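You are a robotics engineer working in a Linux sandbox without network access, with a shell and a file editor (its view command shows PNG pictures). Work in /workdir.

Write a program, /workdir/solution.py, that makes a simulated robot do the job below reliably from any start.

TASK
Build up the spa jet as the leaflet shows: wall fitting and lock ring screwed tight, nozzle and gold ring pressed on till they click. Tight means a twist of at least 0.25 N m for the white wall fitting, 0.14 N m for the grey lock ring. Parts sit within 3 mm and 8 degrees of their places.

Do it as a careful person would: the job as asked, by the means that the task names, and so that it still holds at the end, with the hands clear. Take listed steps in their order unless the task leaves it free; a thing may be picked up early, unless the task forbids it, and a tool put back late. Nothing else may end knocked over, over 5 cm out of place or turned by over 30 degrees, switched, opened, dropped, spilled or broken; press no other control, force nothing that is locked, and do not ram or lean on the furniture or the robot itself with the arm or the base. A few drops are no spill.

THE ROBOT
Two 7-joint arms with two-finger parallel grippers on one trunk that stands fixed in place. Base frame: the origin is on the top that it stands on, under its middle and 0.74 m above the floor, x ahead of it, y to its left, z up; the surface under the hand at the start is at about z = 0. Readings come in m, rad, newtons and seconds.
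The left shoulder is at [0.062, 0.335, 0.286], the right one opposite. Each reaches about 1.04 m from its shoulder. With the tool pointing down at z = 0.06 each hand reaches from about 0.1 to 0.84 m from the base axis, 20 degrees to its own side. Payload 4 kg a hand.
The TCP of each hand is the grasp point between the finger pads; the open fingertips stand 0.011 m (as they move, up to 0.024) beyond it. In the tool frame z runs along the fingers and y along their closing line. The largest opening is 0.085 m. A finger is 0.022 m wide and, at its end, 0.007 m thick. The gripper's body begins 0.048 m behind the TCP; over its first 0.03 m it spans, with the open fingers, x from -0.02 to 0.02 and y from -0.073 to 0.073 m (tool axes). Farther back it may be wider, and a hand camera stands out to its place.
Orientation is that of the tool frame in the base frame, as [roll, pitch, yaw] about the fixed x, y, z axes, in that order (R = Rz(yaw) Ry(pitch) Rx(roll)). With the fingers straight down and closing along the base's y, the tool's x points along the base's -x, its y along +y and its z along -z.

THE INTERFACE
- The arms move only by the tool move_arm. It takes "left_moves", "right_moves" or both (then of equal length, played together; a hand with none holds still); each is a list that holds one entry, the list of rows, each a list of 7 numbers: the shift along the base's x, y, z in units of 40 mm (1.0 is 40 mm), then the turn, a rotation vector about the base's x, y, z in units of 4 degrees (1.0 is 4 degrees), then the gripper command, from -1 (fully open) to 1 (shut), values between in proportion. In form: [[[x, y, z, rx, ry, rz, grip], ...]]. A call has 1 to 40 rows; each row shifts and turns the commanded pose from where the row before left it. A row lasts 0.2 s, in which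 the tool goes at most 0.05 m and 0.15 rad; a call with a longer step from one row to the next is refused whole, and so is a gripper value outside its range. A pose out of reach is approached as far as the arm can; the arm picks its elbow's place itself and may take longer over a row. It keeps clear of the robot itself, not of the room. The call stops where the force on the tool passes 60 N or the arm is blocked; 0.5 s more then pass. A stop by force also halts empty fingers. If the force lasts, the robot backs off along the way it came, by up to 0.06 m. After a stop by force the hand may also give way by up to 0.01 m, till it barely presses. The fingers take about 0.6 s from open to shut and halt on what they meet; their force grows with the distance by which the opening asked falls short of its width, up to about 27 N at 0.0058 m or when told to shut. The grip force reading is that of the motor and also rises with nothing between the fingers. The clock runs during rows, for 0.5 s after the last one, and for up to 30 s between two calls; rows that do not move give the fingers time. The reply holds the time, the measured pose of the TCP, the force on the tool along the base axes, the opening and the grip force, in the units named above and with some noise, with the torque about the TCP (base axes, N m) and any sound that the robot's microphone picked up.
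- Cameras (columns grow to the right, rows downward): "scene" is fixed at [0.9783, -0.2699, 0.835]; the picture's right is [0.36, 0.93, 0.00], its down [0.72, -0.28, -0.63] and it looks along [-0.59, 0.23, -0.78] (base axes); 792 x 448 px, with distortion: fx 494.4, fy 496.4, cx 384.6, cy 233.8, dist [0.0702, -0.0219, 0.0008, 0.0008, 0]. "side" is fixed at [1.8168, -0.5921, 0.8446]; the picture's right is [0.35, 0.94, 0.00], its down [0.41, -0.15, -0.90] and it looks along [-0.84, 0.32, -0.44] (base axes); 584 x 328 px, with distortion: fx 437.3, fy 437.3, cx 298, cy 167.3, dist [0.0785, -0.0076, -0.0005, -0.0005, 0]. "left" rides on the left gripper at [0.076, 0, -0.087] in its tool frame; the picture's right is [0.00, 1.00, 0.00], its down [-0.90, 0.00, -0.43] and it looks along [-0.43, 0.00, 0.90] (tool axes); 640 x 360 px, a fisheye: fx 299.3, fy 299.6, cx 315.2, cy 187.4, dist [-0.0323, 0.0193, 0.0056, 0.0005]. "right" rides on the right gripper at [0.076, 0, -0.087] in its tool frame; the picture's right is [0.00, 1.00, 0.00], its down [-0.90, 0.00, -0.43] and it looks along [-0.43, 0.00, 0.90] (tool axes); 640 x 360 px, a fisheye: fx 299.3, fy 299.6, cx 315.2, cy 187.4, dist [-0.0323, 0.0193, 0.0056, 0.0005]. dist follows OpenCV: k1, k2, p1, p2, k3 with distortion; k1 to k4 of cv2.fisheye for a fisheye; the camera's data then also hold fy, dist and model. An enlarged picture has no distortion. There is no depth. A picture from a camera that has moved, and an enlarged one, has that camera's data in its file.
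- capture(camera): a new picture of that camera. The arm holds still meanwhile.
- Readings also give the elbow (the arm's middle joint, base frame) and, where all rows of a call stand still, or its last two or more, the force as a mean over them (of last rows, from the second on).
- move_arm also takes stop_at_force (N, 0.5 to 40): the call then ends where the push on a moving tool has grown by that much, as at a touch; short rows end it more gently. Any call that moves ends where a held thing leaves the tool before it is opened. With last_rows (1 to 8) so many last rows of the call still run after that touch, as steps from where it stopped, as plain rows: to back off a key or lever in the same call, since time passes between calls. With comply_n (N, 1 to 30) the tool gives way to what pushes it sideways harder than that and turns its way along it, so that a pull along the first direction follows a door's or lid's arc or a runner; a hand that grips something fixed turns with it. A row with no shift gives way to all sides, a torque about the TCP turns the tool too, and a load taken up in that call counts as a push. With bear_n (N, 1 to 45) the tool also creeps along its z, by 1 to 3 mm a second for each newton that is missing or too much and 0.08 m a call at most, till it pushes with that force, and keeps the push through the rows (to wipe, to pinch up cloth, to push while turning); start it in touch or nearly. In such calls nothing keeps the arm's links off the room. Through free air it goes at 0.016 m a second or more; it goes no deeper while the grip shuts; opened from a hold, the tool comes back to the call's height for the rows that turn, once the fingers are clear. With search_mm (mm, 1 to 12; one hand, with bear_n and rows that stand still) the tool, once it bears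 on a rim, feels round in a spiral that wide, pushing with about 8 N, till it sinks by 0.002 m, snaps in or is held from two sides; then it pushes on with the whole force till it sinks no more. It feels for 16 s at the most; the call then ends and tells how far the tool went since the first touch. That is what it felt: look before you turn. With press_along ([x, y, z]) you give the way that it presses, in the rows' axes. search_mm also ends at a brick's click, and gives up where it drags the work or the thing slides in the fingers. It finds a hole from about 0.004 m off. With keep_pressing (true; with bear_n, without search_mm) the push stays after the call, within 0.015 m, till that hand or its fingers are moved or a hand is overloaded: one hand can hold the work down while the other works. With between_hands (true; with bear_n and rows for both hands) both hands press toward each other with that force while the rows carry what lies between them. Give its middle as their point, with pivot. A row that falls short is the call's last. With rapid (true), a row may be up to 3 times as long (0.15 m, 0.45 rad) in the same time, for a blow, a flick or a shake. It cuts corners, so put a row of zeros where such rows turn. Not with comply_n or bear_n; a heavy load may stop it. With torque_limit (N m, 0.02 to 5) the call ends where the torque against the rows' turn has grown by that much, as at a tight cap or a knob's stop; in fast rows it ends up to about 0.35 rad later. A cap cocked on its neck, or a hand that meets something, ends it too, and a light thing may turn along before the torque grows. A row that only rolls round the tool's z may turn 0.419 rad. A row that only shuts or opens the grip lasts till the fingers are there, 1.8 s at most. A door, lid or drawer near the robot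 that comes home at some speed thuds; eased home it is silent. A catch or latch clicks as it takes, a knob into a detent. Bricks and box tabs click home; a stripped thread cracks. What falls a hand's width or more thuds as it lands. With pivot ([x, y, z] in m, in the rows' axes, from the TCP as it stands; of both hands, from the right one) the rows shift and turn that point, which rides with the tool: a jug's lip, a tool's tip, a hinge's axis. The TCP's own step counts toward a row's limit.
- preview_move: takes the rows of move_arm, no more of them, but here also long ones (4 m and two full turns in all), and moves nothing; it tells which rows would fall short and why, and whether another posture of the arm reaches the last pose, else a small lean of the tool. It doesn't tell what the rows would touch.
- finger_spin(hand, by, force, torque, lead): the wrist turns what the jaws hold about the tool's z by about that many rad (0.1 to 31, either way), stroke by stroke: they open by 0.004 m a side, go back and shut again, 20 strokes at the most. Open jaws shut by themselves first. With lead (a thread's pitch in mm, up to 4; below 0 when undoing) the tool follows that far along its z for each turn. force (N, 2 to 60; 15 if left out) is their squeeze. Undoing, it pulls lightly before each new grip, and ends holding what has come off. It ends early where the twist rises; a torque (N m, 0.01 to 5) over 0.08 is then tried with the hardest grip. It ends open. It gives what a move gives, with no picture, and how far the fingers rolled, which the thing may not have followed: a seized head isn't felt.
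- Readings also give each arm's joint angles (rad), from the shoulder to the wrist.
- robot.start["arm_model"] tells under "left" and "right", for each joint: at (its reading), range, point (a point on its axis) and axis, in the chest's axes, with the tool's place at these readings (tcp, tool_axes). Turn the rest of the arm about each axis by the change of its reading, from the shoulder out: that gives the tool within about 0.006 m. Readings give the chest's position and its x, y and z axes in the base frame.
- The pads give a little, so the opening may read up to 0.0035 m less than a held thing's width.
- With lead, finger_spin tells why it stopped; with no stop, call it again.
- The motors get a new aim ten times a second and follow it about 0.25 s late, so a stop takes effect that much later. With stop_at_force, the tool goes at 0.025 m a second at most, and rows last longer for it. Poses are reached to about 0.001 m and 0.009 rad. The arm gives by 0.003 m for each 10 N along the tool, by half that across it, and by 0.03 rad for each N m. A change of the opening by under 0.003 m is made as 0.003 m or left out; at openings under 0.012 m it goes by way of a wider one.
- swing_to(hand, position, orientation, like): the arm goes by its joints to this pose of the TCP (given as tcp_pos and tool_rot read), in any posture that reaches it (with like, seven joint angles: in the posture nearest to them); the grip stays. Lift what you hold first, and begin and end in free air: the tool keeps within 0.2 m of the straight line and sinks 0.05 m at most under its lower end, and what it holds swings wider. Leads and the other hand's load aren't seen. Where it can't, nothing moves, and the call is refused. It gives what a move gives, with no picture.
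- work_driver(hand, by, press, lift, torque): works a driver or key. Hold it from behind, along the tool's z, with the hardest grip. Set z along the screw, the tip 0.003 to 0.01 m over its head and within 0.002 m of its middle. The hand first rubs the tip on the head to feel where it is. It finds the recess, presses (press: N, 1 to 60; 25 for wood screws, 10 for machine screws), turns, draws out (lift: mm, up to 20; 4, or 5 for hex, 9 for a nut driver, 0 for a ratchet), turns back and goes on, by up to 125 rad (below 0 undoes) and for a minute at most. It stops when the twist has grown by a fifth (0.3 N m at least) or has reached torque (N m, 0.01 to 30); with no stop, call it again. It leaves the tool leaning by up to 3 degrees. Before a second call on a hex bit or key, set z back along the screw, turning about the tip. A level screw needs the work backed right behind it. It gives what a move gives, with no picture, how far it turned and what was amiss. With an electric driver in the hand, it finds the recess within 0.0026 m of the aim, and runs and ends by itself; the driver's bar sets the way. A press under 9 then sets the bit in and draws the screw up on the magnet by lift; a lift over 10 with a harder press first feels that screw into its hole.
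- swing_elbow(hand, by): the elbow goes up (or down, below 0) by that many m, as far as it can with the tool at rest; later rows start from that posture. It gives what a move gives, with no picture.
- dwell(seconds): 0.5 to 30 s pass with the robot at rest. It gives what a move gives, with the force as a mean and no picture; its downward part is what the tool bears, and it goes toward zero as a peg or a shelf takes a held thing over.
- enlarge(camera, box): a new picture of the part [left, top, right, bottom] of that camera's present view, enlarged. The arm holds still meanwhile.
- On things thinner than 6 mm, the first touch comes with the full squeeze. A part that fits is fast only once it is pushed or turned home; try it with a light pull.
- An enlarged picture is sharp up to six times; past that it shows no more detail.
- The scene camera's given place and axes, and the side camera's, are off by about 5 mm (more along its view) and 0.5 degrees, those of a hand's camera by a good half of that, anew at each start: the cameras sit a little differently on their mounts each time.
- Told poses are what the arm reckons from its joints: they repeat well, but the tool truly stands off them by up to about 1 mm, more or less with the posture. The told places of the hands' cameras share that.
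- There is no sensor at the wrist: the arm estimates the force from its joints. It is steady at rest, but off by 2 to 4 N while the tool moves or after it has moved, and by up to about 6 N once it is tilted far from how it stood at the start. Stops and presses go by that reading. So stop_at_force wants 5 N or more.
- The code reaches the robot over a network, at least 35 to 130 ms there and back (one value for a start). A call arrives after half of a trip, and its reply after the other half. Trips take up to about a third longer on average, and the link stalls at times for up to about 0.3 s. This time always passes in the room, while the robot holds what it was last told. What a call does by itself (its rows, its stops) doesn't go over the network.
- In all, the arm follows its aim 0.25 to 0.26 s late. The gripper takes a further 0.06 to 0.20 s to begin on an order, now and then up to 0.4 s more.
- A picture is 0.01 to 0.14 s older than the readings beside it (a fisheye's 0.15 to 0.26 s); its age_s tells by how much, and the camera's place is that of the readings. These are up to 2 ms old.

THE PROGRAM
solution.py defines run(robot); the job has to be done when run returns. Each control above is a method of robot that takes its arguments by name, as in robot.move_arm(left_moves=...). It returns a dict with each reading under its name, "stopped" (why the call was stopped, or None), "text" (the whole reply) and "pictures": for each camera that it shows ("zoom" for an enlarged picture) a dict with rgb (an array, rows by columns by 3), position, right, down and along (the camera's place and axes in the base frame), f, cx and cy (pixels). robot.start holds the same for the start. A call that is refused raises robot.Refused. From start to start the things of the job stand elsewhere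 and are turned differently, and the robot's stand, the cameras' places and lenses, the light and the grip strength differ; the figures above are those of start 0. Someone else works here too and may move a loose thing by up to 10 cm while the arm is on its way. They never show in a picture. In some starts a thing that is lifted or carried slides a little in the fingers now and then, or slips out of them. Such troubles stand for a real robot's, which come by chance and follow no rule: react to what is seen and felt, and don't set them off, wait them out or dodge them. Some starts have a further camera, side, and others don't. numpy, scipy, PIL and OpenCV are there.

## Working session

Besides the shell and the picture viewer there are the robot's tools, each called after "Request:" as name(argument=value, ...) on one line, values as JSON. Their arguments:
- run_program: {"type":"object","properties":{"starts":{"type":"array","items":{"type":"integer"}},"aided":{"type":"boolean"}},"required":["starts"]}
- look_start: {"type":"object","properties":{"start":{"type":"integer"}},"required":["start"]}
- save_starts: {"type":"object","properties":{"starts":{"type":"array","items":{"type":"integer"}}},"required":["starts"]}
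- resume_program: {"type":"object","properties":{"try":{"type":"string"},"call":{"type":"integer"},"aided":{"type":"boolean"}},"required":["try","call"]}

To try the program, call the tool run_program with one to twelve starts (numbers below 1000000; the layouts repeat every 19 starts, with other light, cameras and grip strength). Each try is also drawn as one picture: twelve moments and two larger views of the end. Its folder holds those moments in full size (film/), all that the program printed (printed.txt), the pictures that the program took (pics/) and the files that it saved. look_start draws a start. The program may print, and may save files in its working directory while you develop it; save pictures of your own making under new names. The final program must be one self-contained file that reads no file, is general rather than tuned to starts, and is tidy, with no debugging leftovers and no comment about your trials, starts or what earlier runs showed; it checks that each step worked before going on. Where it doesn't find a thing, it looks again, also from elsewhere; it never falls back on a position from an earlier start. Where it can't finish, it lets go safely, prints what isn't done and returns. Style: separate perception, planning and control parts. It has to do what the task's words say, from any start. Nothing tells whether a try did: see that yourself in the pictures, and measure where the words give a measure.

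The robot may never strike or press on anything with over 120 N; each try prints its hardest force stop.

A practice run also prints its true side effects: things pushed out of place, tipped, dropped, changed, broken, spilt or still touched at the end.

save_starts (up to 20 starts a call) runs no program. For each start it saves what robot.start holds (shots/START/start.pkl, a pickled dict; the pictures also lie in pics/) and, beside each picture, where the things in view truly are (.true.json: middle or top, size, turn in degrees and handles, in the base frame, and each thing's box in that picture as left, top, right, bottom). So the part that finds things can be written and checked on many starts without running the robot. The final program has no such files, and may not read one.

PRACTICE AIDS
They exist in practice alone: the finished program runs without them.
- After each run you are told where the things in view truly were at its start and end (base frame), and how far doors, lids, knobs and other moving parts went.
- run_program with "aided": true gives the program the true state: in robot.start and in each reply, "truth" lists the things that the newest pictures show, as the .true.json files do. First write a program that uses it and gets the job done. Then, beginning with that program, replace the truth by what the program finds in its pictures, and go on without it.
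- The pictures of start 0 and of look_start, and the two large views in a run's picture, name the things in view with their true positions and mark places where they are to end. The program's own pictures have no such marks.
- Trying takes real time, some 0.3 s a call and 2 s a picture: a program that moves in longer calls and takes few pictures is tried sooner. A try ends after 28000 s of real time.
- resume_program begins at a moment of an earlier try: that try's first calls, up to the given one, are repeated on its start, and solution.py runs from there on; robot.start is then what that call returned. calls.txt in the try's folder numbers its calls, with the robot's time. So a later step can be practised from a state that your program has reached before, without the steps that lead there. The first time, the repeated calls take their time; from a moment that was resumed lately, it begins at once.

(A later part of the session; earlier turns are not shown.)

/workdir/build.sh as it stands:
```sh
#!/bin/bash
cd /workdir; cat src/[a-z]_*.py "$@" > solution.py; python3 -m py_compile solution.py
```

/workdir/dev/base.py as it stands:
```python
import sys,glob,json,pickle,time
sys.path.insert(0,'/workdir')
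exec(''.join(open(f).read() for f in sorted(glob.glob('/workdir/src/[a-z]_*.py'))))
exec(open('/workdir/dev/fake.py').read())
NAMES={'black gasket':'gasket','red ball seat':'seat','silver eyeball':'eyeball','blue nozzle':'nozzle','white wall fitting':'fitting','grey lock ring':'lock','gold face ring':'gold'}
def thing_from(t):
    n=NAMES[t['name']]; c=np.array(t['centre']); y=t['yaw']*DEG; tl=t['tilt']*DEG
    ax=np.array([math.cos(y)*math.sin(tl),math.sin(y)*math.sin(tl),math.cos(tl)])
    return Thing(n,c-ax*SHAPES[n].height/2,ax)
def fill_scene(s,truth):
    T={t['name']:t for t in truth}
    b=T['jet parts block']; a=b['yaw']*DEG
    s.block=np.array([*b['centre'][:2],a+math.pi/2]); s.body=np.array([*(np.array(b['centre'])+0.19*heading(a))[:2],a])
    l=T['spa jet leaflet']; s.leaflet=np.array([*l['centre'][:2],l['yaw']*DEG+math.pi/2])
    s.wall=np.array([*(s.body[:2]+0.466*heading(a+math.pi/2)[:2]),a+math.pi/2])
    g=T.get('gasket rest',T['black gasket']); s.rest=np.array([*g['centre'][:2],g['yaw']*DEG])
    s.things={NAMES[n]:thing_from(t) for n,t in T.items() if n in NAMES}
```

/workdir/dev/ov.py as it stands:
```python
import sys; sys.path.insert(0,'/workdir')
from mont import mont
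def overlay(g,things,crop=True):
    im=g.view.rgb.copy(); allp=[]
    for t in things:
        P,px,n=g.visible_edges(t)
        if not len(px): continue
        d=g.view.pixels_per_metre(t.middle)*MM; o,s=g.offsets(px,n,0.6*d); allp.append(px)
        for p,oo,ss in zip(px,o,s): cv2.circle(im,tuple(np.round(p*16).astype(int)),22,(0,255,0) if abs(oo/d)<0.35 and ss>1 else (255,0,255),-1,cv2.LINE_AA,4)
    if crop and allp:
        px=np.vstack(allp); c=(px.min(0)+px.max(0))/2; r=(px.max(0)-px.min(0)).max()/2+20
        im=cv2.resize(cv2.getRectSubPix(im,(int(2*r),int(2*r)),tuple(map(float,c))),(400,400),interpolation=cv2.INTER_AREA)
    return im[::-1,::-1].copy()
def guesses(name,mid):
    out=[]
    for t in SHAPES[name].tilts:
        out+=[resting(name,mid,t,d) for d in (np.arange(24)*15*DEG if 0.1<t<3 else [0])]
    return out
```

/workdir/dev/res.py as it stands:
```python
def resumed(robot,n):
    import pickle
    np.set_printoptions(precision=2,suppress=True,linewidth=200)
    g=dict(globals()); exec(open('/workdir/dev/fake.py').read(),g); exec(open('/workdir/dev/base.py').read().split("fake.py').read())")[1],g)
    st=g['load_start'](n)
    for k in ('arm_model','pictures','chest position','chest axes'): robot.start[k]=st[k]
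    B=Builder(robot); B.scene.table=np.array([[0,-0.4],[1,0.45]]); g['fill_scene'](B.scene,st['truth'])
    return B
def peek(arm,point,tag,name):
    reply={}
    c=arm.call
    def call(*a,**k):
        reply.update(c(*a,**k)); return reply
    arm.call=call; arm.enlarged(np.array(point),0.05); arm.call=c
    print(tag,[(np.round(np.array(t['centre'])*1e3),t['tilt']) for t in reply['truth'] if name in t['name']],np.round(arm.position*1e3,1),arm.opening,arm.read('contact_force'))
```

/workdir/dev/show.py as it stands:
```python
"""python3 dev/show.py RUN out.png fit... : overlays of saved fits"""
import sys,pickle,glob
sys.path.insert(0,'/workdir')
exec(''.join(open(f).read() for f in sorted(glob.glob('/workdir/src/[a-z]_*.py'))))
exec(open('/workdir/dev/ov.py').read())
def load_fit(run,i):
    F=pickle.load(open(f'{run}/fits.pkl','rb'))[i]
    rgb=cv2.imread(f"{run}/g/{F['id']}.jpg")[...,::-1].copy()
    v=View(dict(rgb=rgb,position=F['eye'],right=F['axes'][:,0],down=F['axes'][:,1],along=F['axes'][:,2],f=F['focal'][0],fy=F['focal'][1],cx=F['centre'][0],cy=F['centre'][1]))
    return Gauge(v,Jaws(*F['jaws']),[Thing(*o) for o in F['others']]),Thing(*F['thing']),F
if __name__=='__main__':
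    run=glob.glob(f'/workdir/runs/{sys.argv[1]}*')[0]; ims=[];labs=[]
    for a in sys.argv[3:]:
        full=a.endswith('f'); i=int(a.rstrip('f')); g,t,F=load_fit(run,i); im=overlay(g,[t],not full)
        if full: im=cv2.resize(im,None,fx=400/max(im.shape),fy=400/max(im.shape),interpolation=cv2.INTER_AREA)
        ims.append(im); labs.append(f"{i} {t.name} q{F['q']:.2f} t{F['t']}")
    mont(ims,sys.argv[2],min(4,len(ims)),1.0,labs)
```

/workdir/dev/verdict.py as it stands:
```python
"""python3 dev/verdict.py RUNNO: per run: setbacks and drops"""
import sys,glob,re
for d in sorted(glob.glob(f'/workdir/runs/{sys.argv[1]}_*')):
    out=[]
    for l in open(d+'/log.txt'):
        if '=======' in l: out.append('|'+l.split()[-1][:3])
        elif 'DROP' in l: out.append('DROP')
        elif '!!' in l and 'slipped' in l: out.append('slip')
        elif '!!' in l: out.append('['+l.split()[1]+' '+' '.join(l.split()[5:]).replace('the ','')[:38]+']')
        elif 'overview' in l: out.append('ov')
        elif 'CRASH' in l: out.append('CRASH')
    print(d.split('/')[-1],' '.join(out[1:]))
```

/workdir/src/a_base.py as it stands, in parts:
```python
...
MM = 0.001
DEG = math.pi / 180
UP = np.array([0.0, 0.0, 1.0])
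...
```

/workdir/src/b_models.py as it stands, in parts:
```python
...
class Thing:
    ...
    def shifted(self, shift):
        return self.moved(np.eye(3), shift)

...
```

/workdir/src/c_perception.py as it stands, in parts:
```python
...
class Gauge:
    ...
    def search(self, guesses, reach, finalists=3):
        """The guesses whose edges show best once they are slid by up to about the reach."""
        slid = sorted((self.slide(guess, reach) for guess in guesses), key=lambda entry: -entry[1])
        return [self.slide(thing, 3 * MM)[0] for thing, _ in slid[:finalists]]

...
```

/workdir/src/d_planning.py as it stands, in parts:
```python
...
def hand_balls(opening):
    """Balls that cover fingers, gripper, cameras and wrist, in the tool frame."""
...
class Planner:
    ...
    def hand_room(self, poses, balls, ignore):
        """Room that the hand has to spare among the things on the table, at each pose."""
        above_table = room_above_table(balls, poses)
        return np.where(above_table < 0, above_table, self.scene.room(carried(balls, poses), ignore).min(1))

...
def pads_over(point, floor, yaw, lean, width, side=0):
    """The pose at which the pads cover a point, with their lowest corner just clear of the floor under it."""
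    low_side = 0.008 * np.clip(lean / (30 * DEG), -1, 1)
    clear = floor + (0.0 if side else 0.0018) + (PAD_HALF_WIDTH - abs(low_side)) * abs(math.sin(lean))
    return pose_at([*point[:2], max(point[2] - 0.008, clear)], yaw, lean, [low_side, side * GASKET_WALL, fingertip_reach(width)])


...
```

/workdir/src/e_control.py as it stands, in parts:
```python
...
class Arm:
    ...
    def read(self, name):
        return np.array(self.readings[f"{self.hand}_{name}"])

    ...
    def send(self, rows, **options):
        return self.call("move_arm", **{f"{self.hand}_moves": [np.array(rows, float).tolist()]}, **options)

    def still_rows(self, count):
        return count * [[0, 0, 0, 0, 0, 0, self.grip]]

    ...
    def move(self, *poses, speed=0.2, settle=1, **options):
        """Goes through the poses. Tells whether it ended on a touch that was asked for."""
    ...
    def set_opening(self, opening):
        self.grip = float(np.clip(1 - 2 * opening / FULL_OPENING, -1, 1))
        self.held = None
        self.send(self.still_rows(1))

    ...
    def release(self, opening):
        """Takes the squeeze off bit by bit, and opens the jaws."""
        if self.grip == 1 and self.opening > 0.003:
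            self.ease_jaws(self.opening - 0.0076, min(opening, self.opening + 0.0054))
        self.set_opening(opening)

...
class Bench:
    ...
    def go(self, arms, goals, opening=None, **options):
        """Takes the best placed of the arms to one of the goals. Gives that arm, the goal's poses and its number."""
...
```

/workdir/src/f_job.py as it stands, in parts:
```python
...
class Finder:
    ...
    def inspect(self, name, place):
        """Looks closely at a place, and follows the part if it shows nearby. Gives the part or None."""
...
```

```bash
cd /workdir; python3 dev/verdict.py 042; grep -n "slipped" -B2 -A12 runs/042_start202/log.txt | cut -c1-190 | head -48
```

```text
042_start201 |noz |gas |fit |sea |eye |loc |gol
042_start202 |noz |gas slip |gas slip |gas [#133 fingers can't get at gasket] |gas [#137 fingers can't get at gasket] |gas [#141 there is no safe route] |gas [#145 fingers can't get at gasket] |gas [#149 fingers can't get at gasket] |gas [#153 there is no safe route] |gas [#157 fingers can't get at gasket] |gas [#161 fingers can't get at gasket] |gas [#165 there is no safe route] |gas [#169 fingers can't get at gasket]
042_start203 |noz |gas [#151 gasket won't go in] |gas |fit slip |fit slip |fit |sea |eye |loc |gol
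042_start204 |noz |gas |fit |sea |eye |loc |gol
042_start205 |noz |gas |fit |sea |eye |loc |gol
042_start206 |noz [#41 nozzle has been moved] |noz |gas |fit |sea |eye |loc |gol
042_start207 |noz |gas |fit |sea |eye |loc |gol
042_start208 |noz |gas |fit [#157 fitting has been moved] |fit |sea |eye |loc |gol
042_start209 |noz |gas |fit |sea |eye |loc |gol [#263 gold has been moved] |gol
042_start210 |noz |gas |fit |sea |eye |loc |gol
042_start211 |noz [#42 nozzle has been moved] |noz slip |noz |gas |fit |sea |eye |loc |gol
042_start212 |noz |gas |fit |sea |eye |loc |gol
35- 163.6 #108   pick right yaw120 lean0 w8.4 held[-0.0 25.5 25.0] lean_up-0.0
36- 165.7 #109      move_arm {} p [292.1 -24.7 131.9] F [0.8, -0.7, -0.2] w 0.0 stopped in row 7 (right hand): the held thing left the tool; the commanded pose is now the measured one {}
37: 166.6 #110   !! check_hold Trouble the gasket slipped out of the fingers
38- 166.6 #110 add =========== gasket
39- 170.2 #112   hover right [269.8 -37.7] 0.075 yaw120 lean0
40- 170.2 #114    measure g23/24 gasket foot[270.8 -27.5 14.9] tilt0.0 err[4.8 -3.5 5.4] ttilt160 q0.44
41- 170.2 #114    measure g23/25 gasket foot[268.8 -17.3 0.2] tilt0.0 err[2.8 6.7 -9.3] ttilt160 q0.42
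42- 170.2 #114    measure g23/26 gasket foot[266.0 -23.7 10.0] tilt20.5 err[-0.8 0.3 0.4] ttilt160 q0.91
43- 178.1 #117    measure g24/27 gasket foot[265.7 -24.0 10.5] tilt20.1 err[-1.2 -0.0 0.9] ttilt160 q0.92
44- 182.7 #120   feel_down touch=False tips4.9
45- 182.7 #121    measure g25/28 gasket foot[265.7 -24.2 10.3] tilt20.1 err[-1.1 -0.3 0.6] ttilt160 q0.91
46- 184.6 #124    measure g26/29 gasket foot[262.2 -27.4 10.5] tilt19.9 err[-3.7 -2.5 -1.2] ttilt157 q0.57
47- 186.3 #125   pick right yaw-179 lean15 w8.8 held[0.1 -21.7 19.2] lean_up34.6
48- 188.2 #126      move_arm {} p [364.7 -131.7 76.6] F [0.8, 1.2, 0.2] w 0.0 stopped in row 6 (right hand): the held thing left the tool; the commanded pose is now the measured one {}
49: 189.1 #127   !! check_hold Trouble the gasket slipped out of the fingers
50- 189.1 #127 add =========== gasket
51- 192.8 #129   hover right [363.1 -108.7] 0.075 yaw150 lean0
52- 194.8 #131   hover right [317.9 -64.0] 0.075 yaw150 lean0
53- 194.8 #133    measure g27/30 gasket foot[325.9 -71.3 14.4] tilt0.0 err[-1.1 -0.3 0.9] ttilt152 q0.55
54- 194.8 #133    measure g27/31 gasket foot[317.4 -65.9 0.2] tilt0.0 err[-9.6 5.1 -13.3] ttilt152 q0.43
55- 194.8 #133    measure g27/32 gasket foot[325.2 -70.8 13.5] tilt28.2 err[-1.0 -0.6 -0.3] ttilt152 q0.96
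56- 194.8 #133   !! pick OutOfReach the fingers can't get at the gasket
57- 202.9 #134 add =========== gasket
58- 208.2 #135   hover right [326.0 -71.6] 0.075 yaw90 lean0
59- 208.2 #137    measure g28/33 gasket foot[326.0 -71.9 14.7] tilt0.0 err[-1.0 -0.9 1.2] ttilt152 q0.45
60- 208.2 #137    measure g28/34 gasket foot[325.1 -61.1 0.0] tilt0.0 err[-1.9 9.9 -13.5] ttilt152 q0.46
61- 208.2 #137    measure g28/35 gasket foot[325.3 -71.0 13.6] tilt27.9 err[-0.8 -0.8 -0.2] ttilt152 q0.95
```

```bash
cd /workdir && grep -n "won't go in" -B26 -A12 runs/042_start203/log.txt | cut -c1-170; for s in 203 210; do echo == $s; grep -n "=== gold" -A60 runs/042_start$s/log.txt | grep -i "eyeball" | cut -c1-170; done
```

```text
31- 166.3 #105   pick right yaw120 lean0 w12.3 held[0.1 -0.1 51.0] lean_up-0.3
32- 170.8 #107    choose1 g23/22 nozzle foot[333.1 -51.2 104.8] tilt0.8 err[0.9 -1.3 -0.2] ttilt1 q0.87 moved [-0.0 0.0 -0.0]
33- 170.8 #107    choose9 g23/23 body foot[334.5 -51.0 -0.1] tilt0.0 q0.79 moved [0.2 0.1 -0.1]
34- 180.0 #114   feel_down touch=True foot[334.9 -51.2 59.7]
35- 180.0 #114   insert axis[334.5 -51.0 -0.1] q[ 1.2  0.5  0.5  2.  -0.4  0.7 -1.5]
36- 182.9 #115      move_arm {'stop_at_force': 24} p [334.8 -50.5 105.7] F [-0.4, 0.2, 2.3] w 0.012 touch {'heard': 'snap'}
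37- 182.9 #115   feel_down touch=True foot[335.0 -51.0 54.6]
38- 188.2 #120 add =========== gasket
39- 193.4 #122   hover right [247.5 275.9] 0.075 yaw120 lean-0
40- 193.4 #124    measure g24/24 gasket foot[248.0 277.3 8.0] tilt0.0 err[0.0 -0.7 -0.5] ttilt0 q0.92
41- 193.4 #124    measure g24/25 gasket foot[246.4 278.9 0.4] tilt0.0 err[-1.6 0.9 -8.1] ttilt0 q0.52
42- 197.5 #127    measure g25/26 gasket foot[247.8 277.6 7.7] tilt0.0 err[-0.2 -0.4 -0.8] ttilt0 q0.97
43- 201.3 #130   feel_down touch=False tips8.1
44- 201.3 #131    measure g26/27 gasket foot[248.2 277.3 7.5] tilt0.0 err[0.2 -0.7 -0.0] ttilt0 q0.95
45- 203.3 #134    measure g27/28 gasket foot[247.2 278.0 8.0] tilt6.1 err[-0.5 -0.0 -3.5] ttilt10 q0.79
46- 204.8 #135   pick right yaw120 lean0 w8.7 held[-0.6 25.1 24.5] lean_up-3.8
47- 209.0 #137    choose1 g28/29 gasket foot[334.3 -50.4 107.6] tilt5.3 err[-0.5 -0.3 -2.9] ttilt9 q0.71 moved [-0.5 0.1 0.4]
48- 209.0 #137    choose42 g28/30 gasket foot[334.6 -51.1 110.4] tilt8.9 err[-0.0 -0.9 -0.1] ttilt9 q0.87 moved [-0.2 -0.6 3.2]
49- 209.0 #137    choose9 g28/31 body foot[334.2 -50.9 0.1] tilt0.0 q0.81 moved [-0.2 0.1 0.2]
50- 213.2 #139   feel_down touch=True foot[334.4 -50.7 91.0]
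51- 214.6 #141    choose1 g29/32 gasket foot[334.0 -51.5 107.1] tilt8.5 err[0.3 -1.3 -0.5] ttilt8 q0.87 moved [-0.1 -0.4 -0.1]
52- 214.6 #141    choose9 g29/33 body foot[334.1 -51.2 -0.0] tilt0.0 q0.83 moved [-0.1 -0.3 -0.1]
53- 217.5 #143   feel_down touch=True foot[333.8 -51.3 91.0]
54- 218.9 #145    choose1 g30/34 gasket foot[334.5 -51.2 106.8] tilt8.7 err[-0.2 -1.1 -0.7] ttilt8 q0.87 moved [0.3 0.3 -0.2]
55- 218.9 #145    choose9 g30/35 body foot[334.3 -51.1 -0.3] tilt0.0 q0.85 moved [0.2 0.1 -0.3]
56- 224.6 #150   feel_down touch=True foot[333.6 -50.5 90.7]
57: 225.9 #151   !! insert Trouble the gasket won't go in
58- 232.2 #154    choose1 g31/36 gasket foot[519.6 -385.3 33.6] tilt5.7 err[-0.2 -1.1 0.1] ttilt5 q0.95 moved [0.1 -0.0 -1.0]
59- 235.8 #156   feel_down touch=True foot[519.8 -384.8 2.8]
60- 243.4 #162   set_down [540.4 -369.2 52.9] yaw120 lean-5
61- 243.4 #162 add =========== gasket
62- 247.1 #164   hover right [520.0 -384.7] 0.075 yaw120 lean-0
63- 247.1 #166    measure g32/37 gasket foot[519.9 -385.3 -0.4] tilt0.0 err[-0.1 -1.3 -0.9] ttilt0 q0.92
64- 251.0 #169    measure g33/38 gasket foot[519.7 -385.0 -0.2] tilt0.0 err[-0.3 -1.0 -0.7] ttilt0 q0.98
65- 254.8 #172   feel_down touch=False tips0.1
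66- 254.8 #173    measure g34/39 gasket foot[519.9 -385.0 -0.1] tilt0.0 err[-0.1 -1.0 -0.6] ttilt0 q0.97
67- 257.0 #176    measure g35/40 gasket foot[519.7 -385.7 -0.2] tilt0.2 err[-0.3 -1.7 -0.7] ttilt0 q0.96
68- 258.7 #177   pick right yaw120 lean0 w8.4 held[0.4 25.2 24.7] lean_up-0.1
69- 263.2 #179    choose1 g36/41 gasket foot[333.5 -51.3 106.8] tilt0.4 err[0.5 -1.3 -0.7] ttilt0 q0.92 moved [-0.0 -0.2 0.1]
== 203
164- 730.0 #394    choose7 g75/87 eyeball foot[332.6 -52.2 101.6] tilt1.3 err[-1.0 -2.2 0.6] ttilt1 q0.69 moved [-0.7 -0.1 0.5]
165- 730.0 #394    measure g75/88 eyeball foot[332.0 -56.2 101.0] tilt6.0 err[-1.8 -4.1 -0.1] ttilt1 q0.93
166- 730.0 #394   look_on_body left eyeball foot[332.0 -56.2 101.0] tilt6.0 err[-1.8 -4.1 -0.1] ttilt1
167- 789.1 #438    choose7 g76/89 eyeball foot[332.8 -51.6 103.9] tilt1.9 err[-1.0 -2.2 2.9] ttilt3 q0.73 moved [-0.5 0.5 2.9]
168- 789.1 #438    measure g76/90 eyeball foot[332.2 -51.6 102.9] tilt3.1 err[-1.8 -2.7 1.8] ttilt3 q0.97
169- 789.1 #438   look_on_body left eyeball foot[332.2 -51.6 102.9] tilt3.1 err[-1.8 -2.7 1.8] ttilt3
== 210
138- 706.1 #349    choose7 g63/72 eyeball foot[283.9 0.3 104.0] tilt1.6 err[-0.6 -0.6 3.0] ttilt1 q0.66 moved [0.5 0.2 3.2]
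139- 706.1 #349    measure g63/73 eyeball foot[288.5 0.4 100.9] tilt7.0 err[1.9 -0.2 -0.3] ttilt1 q0.94
140- 706.1 #349   look_on_body left eyeball foot[288.5 0.4 100.9] tilt7.0 err[1.9 -0.2 -0.3] ttilt1
141- 761.3 #390    choose7 g64/74 eyeball foot[284.6 1.0 102.7] tilt2.2 err[-0.0 -0.5 1.7] ttilt2 q0.69 moved [1.2 0.8 1.8]
142- 761.3 #390    measure g64/75 eyeball foot[287.4 4.2 101.1] tilt7.9 err[1.1 1.4 -0.1] ttilt2 q0.96
143- 761.3 #390   look_on_body left eyeball foot[287.4 4.2 101.1] tilt7.9 err[1.1 1.4 -0.1] ttilt2
144- 817.4 #434    choose7 g65/76 eyeball foot[282.8 1.2 103.0] tilt2.0 err[-0.8 -0.4 2.0] ttilt2 q0.66 moved [-0.7 1.1 2.1]
145- 817.4 #434    measure g65/77 eyeball foot[282.8 5.0 100.7] tilt4.4 err[-1.0 2.4 -0.4] ttilt2 q0.93
146- 817.4 #434   look_on_body left eyeball foot[282.8 5.0 100.7] tilt4.4 err[-1.0 2.4 -0.4] ttilt2
```

```bash
cd /workdir && cat dev/sim.py | head -60; cat dev/res.py; python3 dev/show.py 042_start202 v/a.png 26f 29f 32f 35f; grep survey runs/042_start202/log.txt
```

```text
"""offline planning test: python3 dev/sim.py mode first last"""
exec(open('/workdir/dev/base.py').read())
class FG:
    def measure(s,g,*a,**k): return g[0],0.95
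    def search(s,g,*a,**k): return g[:1]
    def choose(s,g,*a,**k): return g[0],0.95
Arm.gauge=lambda s,*a,**k: FG()
Arm.enlarged=None
EV=[]
def _locate(s,name):
    t=s.scene.things[name]; s.hover(t.middle,0.075,[]); return t
Finder.locate=_locate
def _grip(s,arm,thing,pose,width):
    arm.move(pose); arm.set_opening(width); arm.held,arm.held_quality=arm.in_tool(thing),0.9
    EV.append(f"{arm.hand[0]}{pose[4]/DEG:.0f}{'e' if abs(arm.held.axis[1])>0.7 else ''}")
Handler.grip=_grip
_lg=Handler.let_go_below
def _let(s,arm):
    n=arm.held.name; _lg(s,arm); t=s.scene.things[n]; s.scene.things[n]=resting(n,t.middle,t.resting_tilt if not(n=='gold' and t.tilt<85*DEG) else 0,t.direction); EV.append(f"->{t.middle[0]:.2f},{t.middle[1]:.2f}")
Handler.let_go_below=_let
Arm.feel_down=lambda s,d,f=5: s.move(shifted(s.pose,-max(0,d-0.009)*UP))
def setup(n):
    st=load_start(n); B=Builder(Fake(st)); B.finder.read_start_pictures(); fill_scene(B.scene,st['truth'])
    for a in B.bench.arms: a.body_axis=np.array([*B.scene.body[:2],0]); B.bench.park(a)
    return B
def carry(B,name):
    arm=B.handler.fetch(name); top=B.scene.stack_top
    B.bench.go([arm],[[pose_at(arm.body_axis+(top+gap)*UP,yaw,upright_lean(arm.held),arm.held.foot) for gap in (0.018,0.011)] for yaw in YAWS])
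    arm.set_opening(0.07); B.scene.stack.append(Thing(name,SEATS[name][0]*UP))
def random_thing(B,name,rng,mode):
    t=B.scene.things.pop(name); S=B.scene
    for _ in range(1000):
        if mode=='moved': p=t.middle+0.1*math.sqrt(rng.random())*heading(rng.uniform(0,7)); tilt=t.resting_tilt
        else:
            p=t.middle+rng.uniform(0.2,1.1)*(np.array([*S.body[:2],0])-t.middle)+rng.normal(0,0.03,3)
            tilt=rng.choice(SHAPES[name].tilts) if rng.random()<0.3 else {'nozzle':98*DEG,'eyeball':103*DEG}.get(name,0)
        n=resting(name,p,tilt,rng.uniform(0,7) if mode!='moved' else t.direction)
        b=n.balls
        if S.room(b).min()>(0.004 if mode=='moved' else -0.003) and gap_to_balls(b,np.vstack([MAST_BALLS]+[c.column_balls() for c in B.bench.planner.chains.values()])).min()>0.005 and S.room(np.array([*n.middle,0.]))>0: break
    S.things[name]=n
if __name__=='__main__':
  mode=sys.argv[1]; seed=int(sys.argv[4]) if len(sys.argv)>4 else 0; bad=tot=0
  for n in range(int(sys.argv[2]),int(sys.argv[3])):
    B=setup(n); rng=np.random.default_rng(n+100*seed); t0=time.time(); out=[]
    for name in PARTS:
        EV.clear(); tot+=1
        if mode!='plain': random_thing(B,name,rng,mode)
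        t=B.scene.things[name]
        try: carry(B,name); out+=[f"{name}:{' '.join(EV)}"] if len(EV)>(3 if t.tilt>0.3 else 1) else []
        except Trouble as e:
            bad+=1; rel=(t.middle-[*B.scene.body[:2],0])@turn(B.scene.body[2]*UP)
            print(f"  FAIL {n} {name} at{np.round(t.middle[:2],3)} rel{np.round(rel[:2],3)} tilt{t.tilt/DEG:.0f} dir{wrap(t.direction-B.scene.body[2])/DEG:.0f} {EV} {e}")
            for a in B.bench.arms: a.set_opening(0.07)
            B.scene.things.pop(name,None); B.scene.stack.append(Thing(name,SEATS[name][0]*UP))
    if mode=='plain': print(n,f'{time.time()-t0:.0f}s',*out,flush=True)
  print(mode,'bad',bad,'of',tot)

def resumed(robot,n):
    import pickle
    np.set_printoptions(precision=2,suppress=True,linewidth=200)
    g=dict(globals()); exec(open('/workdir/dev/fake.py').read(),g); exec(open('/workdir/dev/base.py').read().split("fake.py').read())")[1],g)
    st=g['load_start'](n)
    for k in ('arm_model','pictures','chest position','chest axes'): robot.start[k]=st[k]
    B=Builder(robot); B.scene.table=np.array([[0,-0.4],[1,0.45]]); g['fill_scene'](B.scene,st['truth'])
    return B
def peek(arm,point,tag,name):
    reply={}
    c=arm.call
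    def call(*a,**k):
        reply.update(c(*a,**k)); return reply
    arm.call=call; arm.enlarged(np.array(point),0.05); arm.call=c
    print(tag,[(np.round(np.array(t['centre'])*1e3),t['tilt']) for t in reply['truth'] if name in t['name']],np.round(arm.position*1e3,1),arm.opening,arm.read('contact_force'))
  20.5 #10   survey body[ 0.496 -0.019  0.015] seat[799.2 -12.8] nozzle[196.3 -237.2] gold[616.3 78.7] gasket[163.2 -47.6] fitting[212.9 95.8] lock[726.0 -90.5] eyeball[362.0 -123.5]
```

View /workdir/v/a.png

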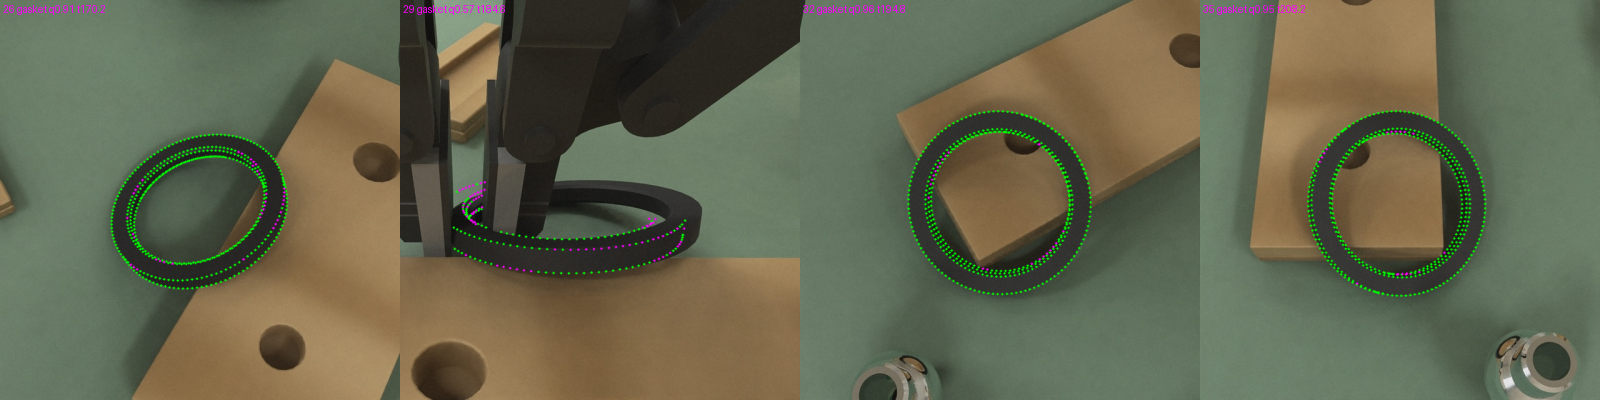

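```bash
cd /workdir && python3 - <<'E'
import glob,re
for d in sorted(glob.glob('runs/0[2-4]*')):
    try: L=open(d+'/log.txt').read().split('\n')
    except: continue
    if any('DROP' in l for l in L): continue
    for i,l in enumerate(L):
        if 'left the tool' in l:
            pk=[x for x in L[:i] if '  pick ' in x and '!!' not in x]
            nx=[x for x in L[i:] if ' measure ' in x or 'choose' in x]
            m=re.search(r'p \[(.*?)\].*row (\d+)',l)
            t=re.search(r'ttilt(\d+)',nx[0]) if nx else None
            print(d[5:],L[i+1].split()[6] if len(L[i+1].split())>6 else '', 'dt',round(float(l.split()[0])-float(pk[-1].split()[0]),1) if pk else None,m.groups() if m else l[:80],t and t.group(1))
E
cat dev/e11.py
```

```text
021_start1 nozzle dt 4.2 ('184.0 113.2 68.6', '18') 98
021_start2 seat dt 2.2 ('188.9 -47.1 162.3', '8') 0
021_start2 eyeball dt 2.0 ('375.7 -1.1 185.6', '8') 103
026_start1 in dt 41.2 ('339.9 298.1 77.6', '6') 0
026_start1 fitting dt 41.2  248.9 #143   !! move Trouble stopped in row 6 (right hand): the held thing left 0
026_start5 nozzle dt 2.4 ('400.6 -82.5 155.9', '8') 0
029_start11 in dt 30.8 ('598.0 -16.0 175.0', '3') 0
029_start11  dt 30.8  554.3 #264   !! move Trouble stopped in row 3 (left hand): the held thing left  0
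029_start12 eyeball dt 2.2 ('459.7 -50.4 185.7', '9') 103
029_start14 in dt 24.2 ('602.1 -15.6 155.1', '3') 0
029_start14  dt 24.2  641.5 #314   !! move Trouble stopped in row 3 (right hand): the held thing left 0
029_start15 in dt 27.9 ('333.6 -50.6 175.6', '3') 0
029_start15  dt 27.9  655.9 #293   !! move Trouble stopped in row 3 (left hand): the held thing left  0
029_start5 nozzle dt 3.2 ('531.4 -38.3 156.1', '13') 0
029_start5 in dt 46.2 ('600.3 -16.5 128.8', '2') 1
029_start5  dt 46.2  213.0 #134   !! move Trouble stopped in row 2 (right hand): the held thing left 1
029_start5 -16.2 dt 59.7 ('599.9 -16.2 112.8', '1') 1
029_start5 in dt 73.0 ('600.2 -15.8 125.7', '2') 1
029_start5  dt 73.0  239.8 #155   !! move Trouble stopped in row 2 (right hand): the held thing left 1
029_start5 gold dt 3.4 ('567.7 -199.3 60.3', '13') 0
029_start5 in dt 26.5 ('600.3 -15.1 155.4', '1') 0
029_start5 -14.7 dt 26.5  707.6 #375   !! move Trouble stopped in row 1 (right hand): the held thing left 0
034_start17 nozzle dt 5.9 ('193.0 120.4 74.0', '26') 90
034_start5 eyeball dt 1.9 ('472.9 -102.8 185.3', '7') 103
035_start12 fitting dt 2.9 ('399.4 23.0 141.0', '11') 180
035_start9 seat dt 141.9 ('820.8 -125.4 66.0', '6') 0
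042_start202 gasket dt 2.1 ('292.1 -24.7 131.9', '7') 160
042_start202 gasket dt 1.9 ('364.7 -131.7 76.6', '6') 152
042_start203 fitting dt 1.4 ('455.3 211.3 137.4', '4') 0
042_start203 fitting dt 2.6 ('377.4 40.7 141.3', '11') 0
042_start211 nozzle dt 5.9 ('267.1 -134.0 118.6', '25') 98


# experiment: turn parts over, photograph, right them again
GOOD_FIT,FAIR_FIT,POOR_FIT=0.45,0.42,0.38
_ug=useful_grasps
def _tip(B,name,next_tilt):
    global useful_grasps
    def ug(thing,next_tilt=next_tilt):
        grasps=[]; swing=thing.tilt-next_tilt
        for direction,sense,offset in lattice(YAWS if math.sin(thing.tilt)<0.14 else [thing.direction],[1,-1],np.array([0,7,-7,14,-14])*DEG):
            grasps+=grasps_across(thing,direction+(sense<0)*math.pi,sense*(offset-swing/2),next_tilt=next_tilt,penalty=5*abs(offset))
        return [g for g in grasps if gap_at_release(thing,g)<0.005]
    thing=B.finder.locate(name)
    if thing.tilt>next_tilt-10*DEG: return
    useful_grasps=ug
    try: arm,grasp=B.handler.pick(thing)
    finally: useful_grasps=_ug
    if next_tilt<3: useful_grasps=lambda t: ug(t,math.pi if name!='fitting' or next_tilt>1.5 else 2.1)
    try: B.handler.set_down(arm,grasp.next_tilt)
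    finally: useful_grasps=_ug
def _build(B):
    B.finder.read_start_pictures(); B.persist(B.finder.get_bearings)
    k=int(abs(B.scene.body[0])*20+0.5)%2
    for name,chain in ((('gold',(90,180)),('gold',(90,180)),('nozzle',(180,))) if k else (('seat',(90,180)),('lock',(90,180)),('eyeball',(103,180)))):
        try:
            for t in chain: _log('######## tip',name,t); B.persist(_tip,B,name,t*DEG)
            _log('######## right',name)
            def back():
                arm=B.handler.fetch(name); B.handler.set_down(arm,0.0)
            B.persist(back)
        except Trouble as e: print('fail',name,e)
Builder.build=_build
TRIES=3
```

```bash
cd /workdir && cat dev/base.py dev/e13.py; sed -n 128,136p runs/042_start202/calls.txt | cut -c1-150; grep calibrate runs/042_start202/log.txt; grep calibrate runs/041_start103/log.txt; sed -n 254,258p runs/041_start103/calls.txt | cut -c1-100
```

```text
import sys,glob,json,pickle,time
sys.path.insert(0,'/workdir')
exec(''.join(open(f).read() for f in sorted(glob.glob('/workdir/src/[a-z]_*.py'))))
exec(open('/workdir/dev/fake.py').read())
NAMES={'black gasket':'gasket','red ball seat':'seat','silver eyeball':'eyeball','blue nozzle':'nozzle','white wall fitting':'fitting','grey lock ring':'lock','gold face ring':'gold'}
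def thing_from(t):
    n=NAMES[t['name']]; c=np.array(t['centre']); y=t['yaw']*DEG; tl=t['tilt']*DEG
    ax=np.array([math.cos(y)*math.sin(tl),math.sin(y)*math.sin(tl),math.cos(tl)])
    return Thing(n,c-ax*SHAPES[n].height/2,ax)
def fill_scene(s,truth):
    T={t['name']:t for t in truth}
    b=T['jet parts block']; a=b['yaw']*DEG
    s.block=np.array([*b['centre'][:2],a+math.pi/2]); s.body=np.array([*(np.array(b['centre'])+0.19*heading(a))[:2],a])
    l=T['spa jet leaflet']; s.leaflet=np.array([*l['centre'][:2],l['yaw']*DEG+math.pi/2])
    s.wall=np.array([*(s.body[:2]+0.466*heading(a+math.pi/2)[:2]),a+math.pi/2])
    g=T.get('gasket rest',T['black gasket']); s.rest=np.array([*g['centre'][:2],g['yaw']*DEG])
    s.things={NAMES[n]:thing_from(t) for n,t in T.items() if n in NAMES}

def run(robot):
    B=resumed(robot,6); arm=B.bench.arms[0]; side=1
    poses = np.array([[x, side * y, z, side * yaw * DEG, (lean if yaw < 90 else -lean) * DEG]
                          for x, y, z, lean in PARKING for yaw in (0, 25, -25, 130, 155, 180, 205)])
    steps=B.bench.planner.unwinding(arm.hand,arm.posture,poses,B.bench.balls_of(B.bench.other(arm)))
    print(arm.posture); print(steps)
    for posture, position, axes in zip(steps, *B.bench.planner.chains[arm.hand].forward(steps)[:2]):
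        reply = arm.call("swing_to", hand=arm.hand, position=position.tolist(), like=posture.tolist(), orientation=Rotation.from_matrix(axes).as_euler("xyz").tolist())
        print(reply['time_s'],arm.posture,arm.position,position,reply['stopped'])
128 190.9 s move_arm
129 192.8 s move_arm
130 192.9 s capture
131 194.8 s move_arm
132 194.9 s capture
133 195.0 s enlarge
134 202.9 s move_arm
135 208.2 s move_arm
136 208.3 s capture
  39.6 #22   calibrate right [1.2 -0.2 6.6 0.2 -5.8 -3.2] [499.3 -16.5 0.0]
  62.6 #35   calibrate left [-0.9 -1.1 7.9 -3.3 -2.5 -1.0] [499.6 -17.0 0.0]
  41.2 #22   calibrate right [2.4 -2.4 0.6 1.6 -0.7 -1.0] [285.2 -99.3 0.0]
  66.0 #35   calibrate left [0.7 1.0 3.7 1.0 1.4 0.3] [284.4 -99.8 0.0]
254 465.6 s move_arm
255 465.7 s capture
256 465.9 s enlarge
257 473.8 s move_arm
258 479.6 s move_arm
```

```bash
cd /workdir && cat > dev/e15.py <<'E'

def run(robot):
    B=resumed(robot,12); arm=B.bench.arms[1]; arm.mount=np.array([1.2,-0.2,6.6,0.2,-5.8,-3.2])*MM; arm.body_axis=np.array([0.4993,-0.0165,0])
    B.bench.arms[0].parked=True
    S=B.scene; S.things.pop('gasket'); S.things.pop('nozzle')
    t=B.finder.inspect('gasket',np.array([0.326,-0.071,0])); print(t,t.tilt/DEG,t.direction/DEG,S.block,S.rest)
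    S.rest=None
    for side in (0,math.pi):
        pose=pads_over(t.middle,0.012,t.direction+side,0,0.058); print(pose,B.bench.planner.hand_room(pose[None],hand_balls(0.07),['gasket']))
    goals=[[shifted(p,0.03*UP)] for p in (pads_over(t.middle,0.010,t.direction+side,0,0.058) for side in (0,math.pi))]
    _,poses,_=B.bench.go([arm],goals,0.07,ignore=['gasket'])
    print(arm.move(shifted(poses[0],-0.03*UP),speed=0.025,stop_at_force=8))
    peek(arm,t.middle,'down','gasket')
    for o in (0.06,0.056,0.052,0.046):
        arm.set_opening(o); arm.send(arm.still_rows(2)); print(arm.read('gripper_force')); peek(arm,t.middle,o,'gasket')
    arm.move(shifted(arm.pose,0.05*UP),speed=0.06); peek(arm,t.middle+0.05*UP,'up','gasket')
    arm.set_opening(0.0); arm.send(arm.still_rows(2)); print(arm.read('gripper_force')); peek(arm,t.middle+0.05*UP,'shut','gasket')
    arm.move(shifted(arm.pose,[0,-0.1,0]),shifted(arm.pose,[0,-0.1,-0.045]),speed=0.06); peek(arm,arm.position,'moved','gasket')
    arm.release(0.07); arm.send(arm.still_rows(2)); peek(arm,arm.position,'open','gasket')
E
./build.sh dev/res.py dev/e15.py
```

```text
(no output)
```

Request:
resume_program(try="042_start202", call=133, aided=true)

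```text
start 202: the program ran to its end; ended at 226 s after 31 calls; force stops 0; side effects: none; picture: runs/043_start202/film.png
truly, at the start (base frame, m): black gasket middle [0.167, -0.046, 0.011], turned -28.0 degrees; red ball seat middle [0.798, -0.011, 0.009], turned -94.0 degrees; silver eyeball middle [0.362, -0.124, 0.021], turned -141.0 degrees; blue nozzle middle [0.198, -0.23, 0.009], turned -58.0 degrees; white wall fitting middle [0.217, 0.095, 0.018], turned -106.0 degrees; grey lock ring middle [0.72, -0.084, 0.015], turned -158.0 degrees; gold face ring middle [0.618, 0.075, 0.009], turned -73.0 degrees; spa jet leaflet middle [0.532, 0.286, 0.133], turned 12.0 degrees; jet parts block middle [0.31, -0.016, 0.008], turned 0.0 degrees; gasket rest middle [0.167, -0.046, 0.004], turned -28.0 degrees
truly, at the end (base frame, m): black gasket middle [0.328, -0.069, 0.015], turned -138.0 degrees; red ball seat middle [0.798, -0.011, 0.009], turned -94.0 degrees; silver eyeball middle [0.362, -0.124, 0.021], turned -141.0 degrees; blue nozzle middle [0.5, -0.016, 0.072], turned 119.0 degrees; white wall fitting middle [0.217, 0.095, 0.018], turned -106.0 degrees; grey lock ring middle [0.72, -0.084, 0.015], turned -158.0 degrees; gold face ring middle [0.618, 0.075, 0.009], turned -73.0 degrees; jet parts block middle [0.308, -0.014, 0.008], turned 0.0 degrees; gasket rest middle [0.165, -0.047, 0.004], turned -30.0 degrees
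Thing(name='gasket', foot=array([ 0.33, -0.07,  0.01]), axis=array([ 0.34, -0.34,  0.88]), doubt=0.0) 28.587488145514023 -44.50413197827887 [ 0.31 -0.02  1.57] [ 0.17 -0.05  2.61]
[ 0.33 -0.07  0.03 -0.78  0.  ] [0.]
[ 0.33 -0.07  0.03  2.36  0.  ] [0.]
False
down [(array([327., -71.,  16.]), 152), (array([165., -47.,   4.]), 0)] [326.  -71.4  31.3] 0.07 [ 1.  -0.6  0.2]
1.0
0.06 [(array([327., -71.,  16.]), 152), (array([165., -47.,   4.]), 0)] [326.2 -71.6  32.2] 0.0604 [ 0.5 -0.8  2.5]
6.3
0.056 [(array([326., -70.,  17.]), 152), (array([165., -47.,   4.]), 0)] [326.9 -71.2  34. ] 0.058 [ 1.4 -1.9  5.1]
15.8
0.052 [(array([326., -70.,  17.]), 152), (array([165., -47.,   4.]), 0)] [326.8 -71.1  34.1] 0.058 [ 0.4 -1.1  5.2]
27.3
0.046 [(array([326., -70.,  16.]), 152), (array([165., -47.,   4.]), 0)] [327. -71.  34.] 0.058 [ 0.1 -1.3  6.9]
up [(array([328., -69.,  15.]), 153), (array([165., -47.,   4.]), 0)] [326.6 -71.4  83.8] 0.0452 [ 1.1  0.2 -1.2]
22.6
shut [(array([328., -69.,  15.]), 153), (array([165., -47.,   4.]), 0)] [326.9 -71.6  83.8] 0.0 [ 1.1  0.  -0.6]
moved [(array([328., -69.,  15.]), 153), (array([165., -47.,   4.]), 0)] [ 326.1 -171.2   38.5] 0.0 [ 0.9 -0.7  0.1]
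open [(array([328., -69.,  15.]), 153), (array([165., -47.,   4.]), 0)] [ 327.1 -171.9   38.6] 0.07 [ 1.5 -0.8 -0.3]
```

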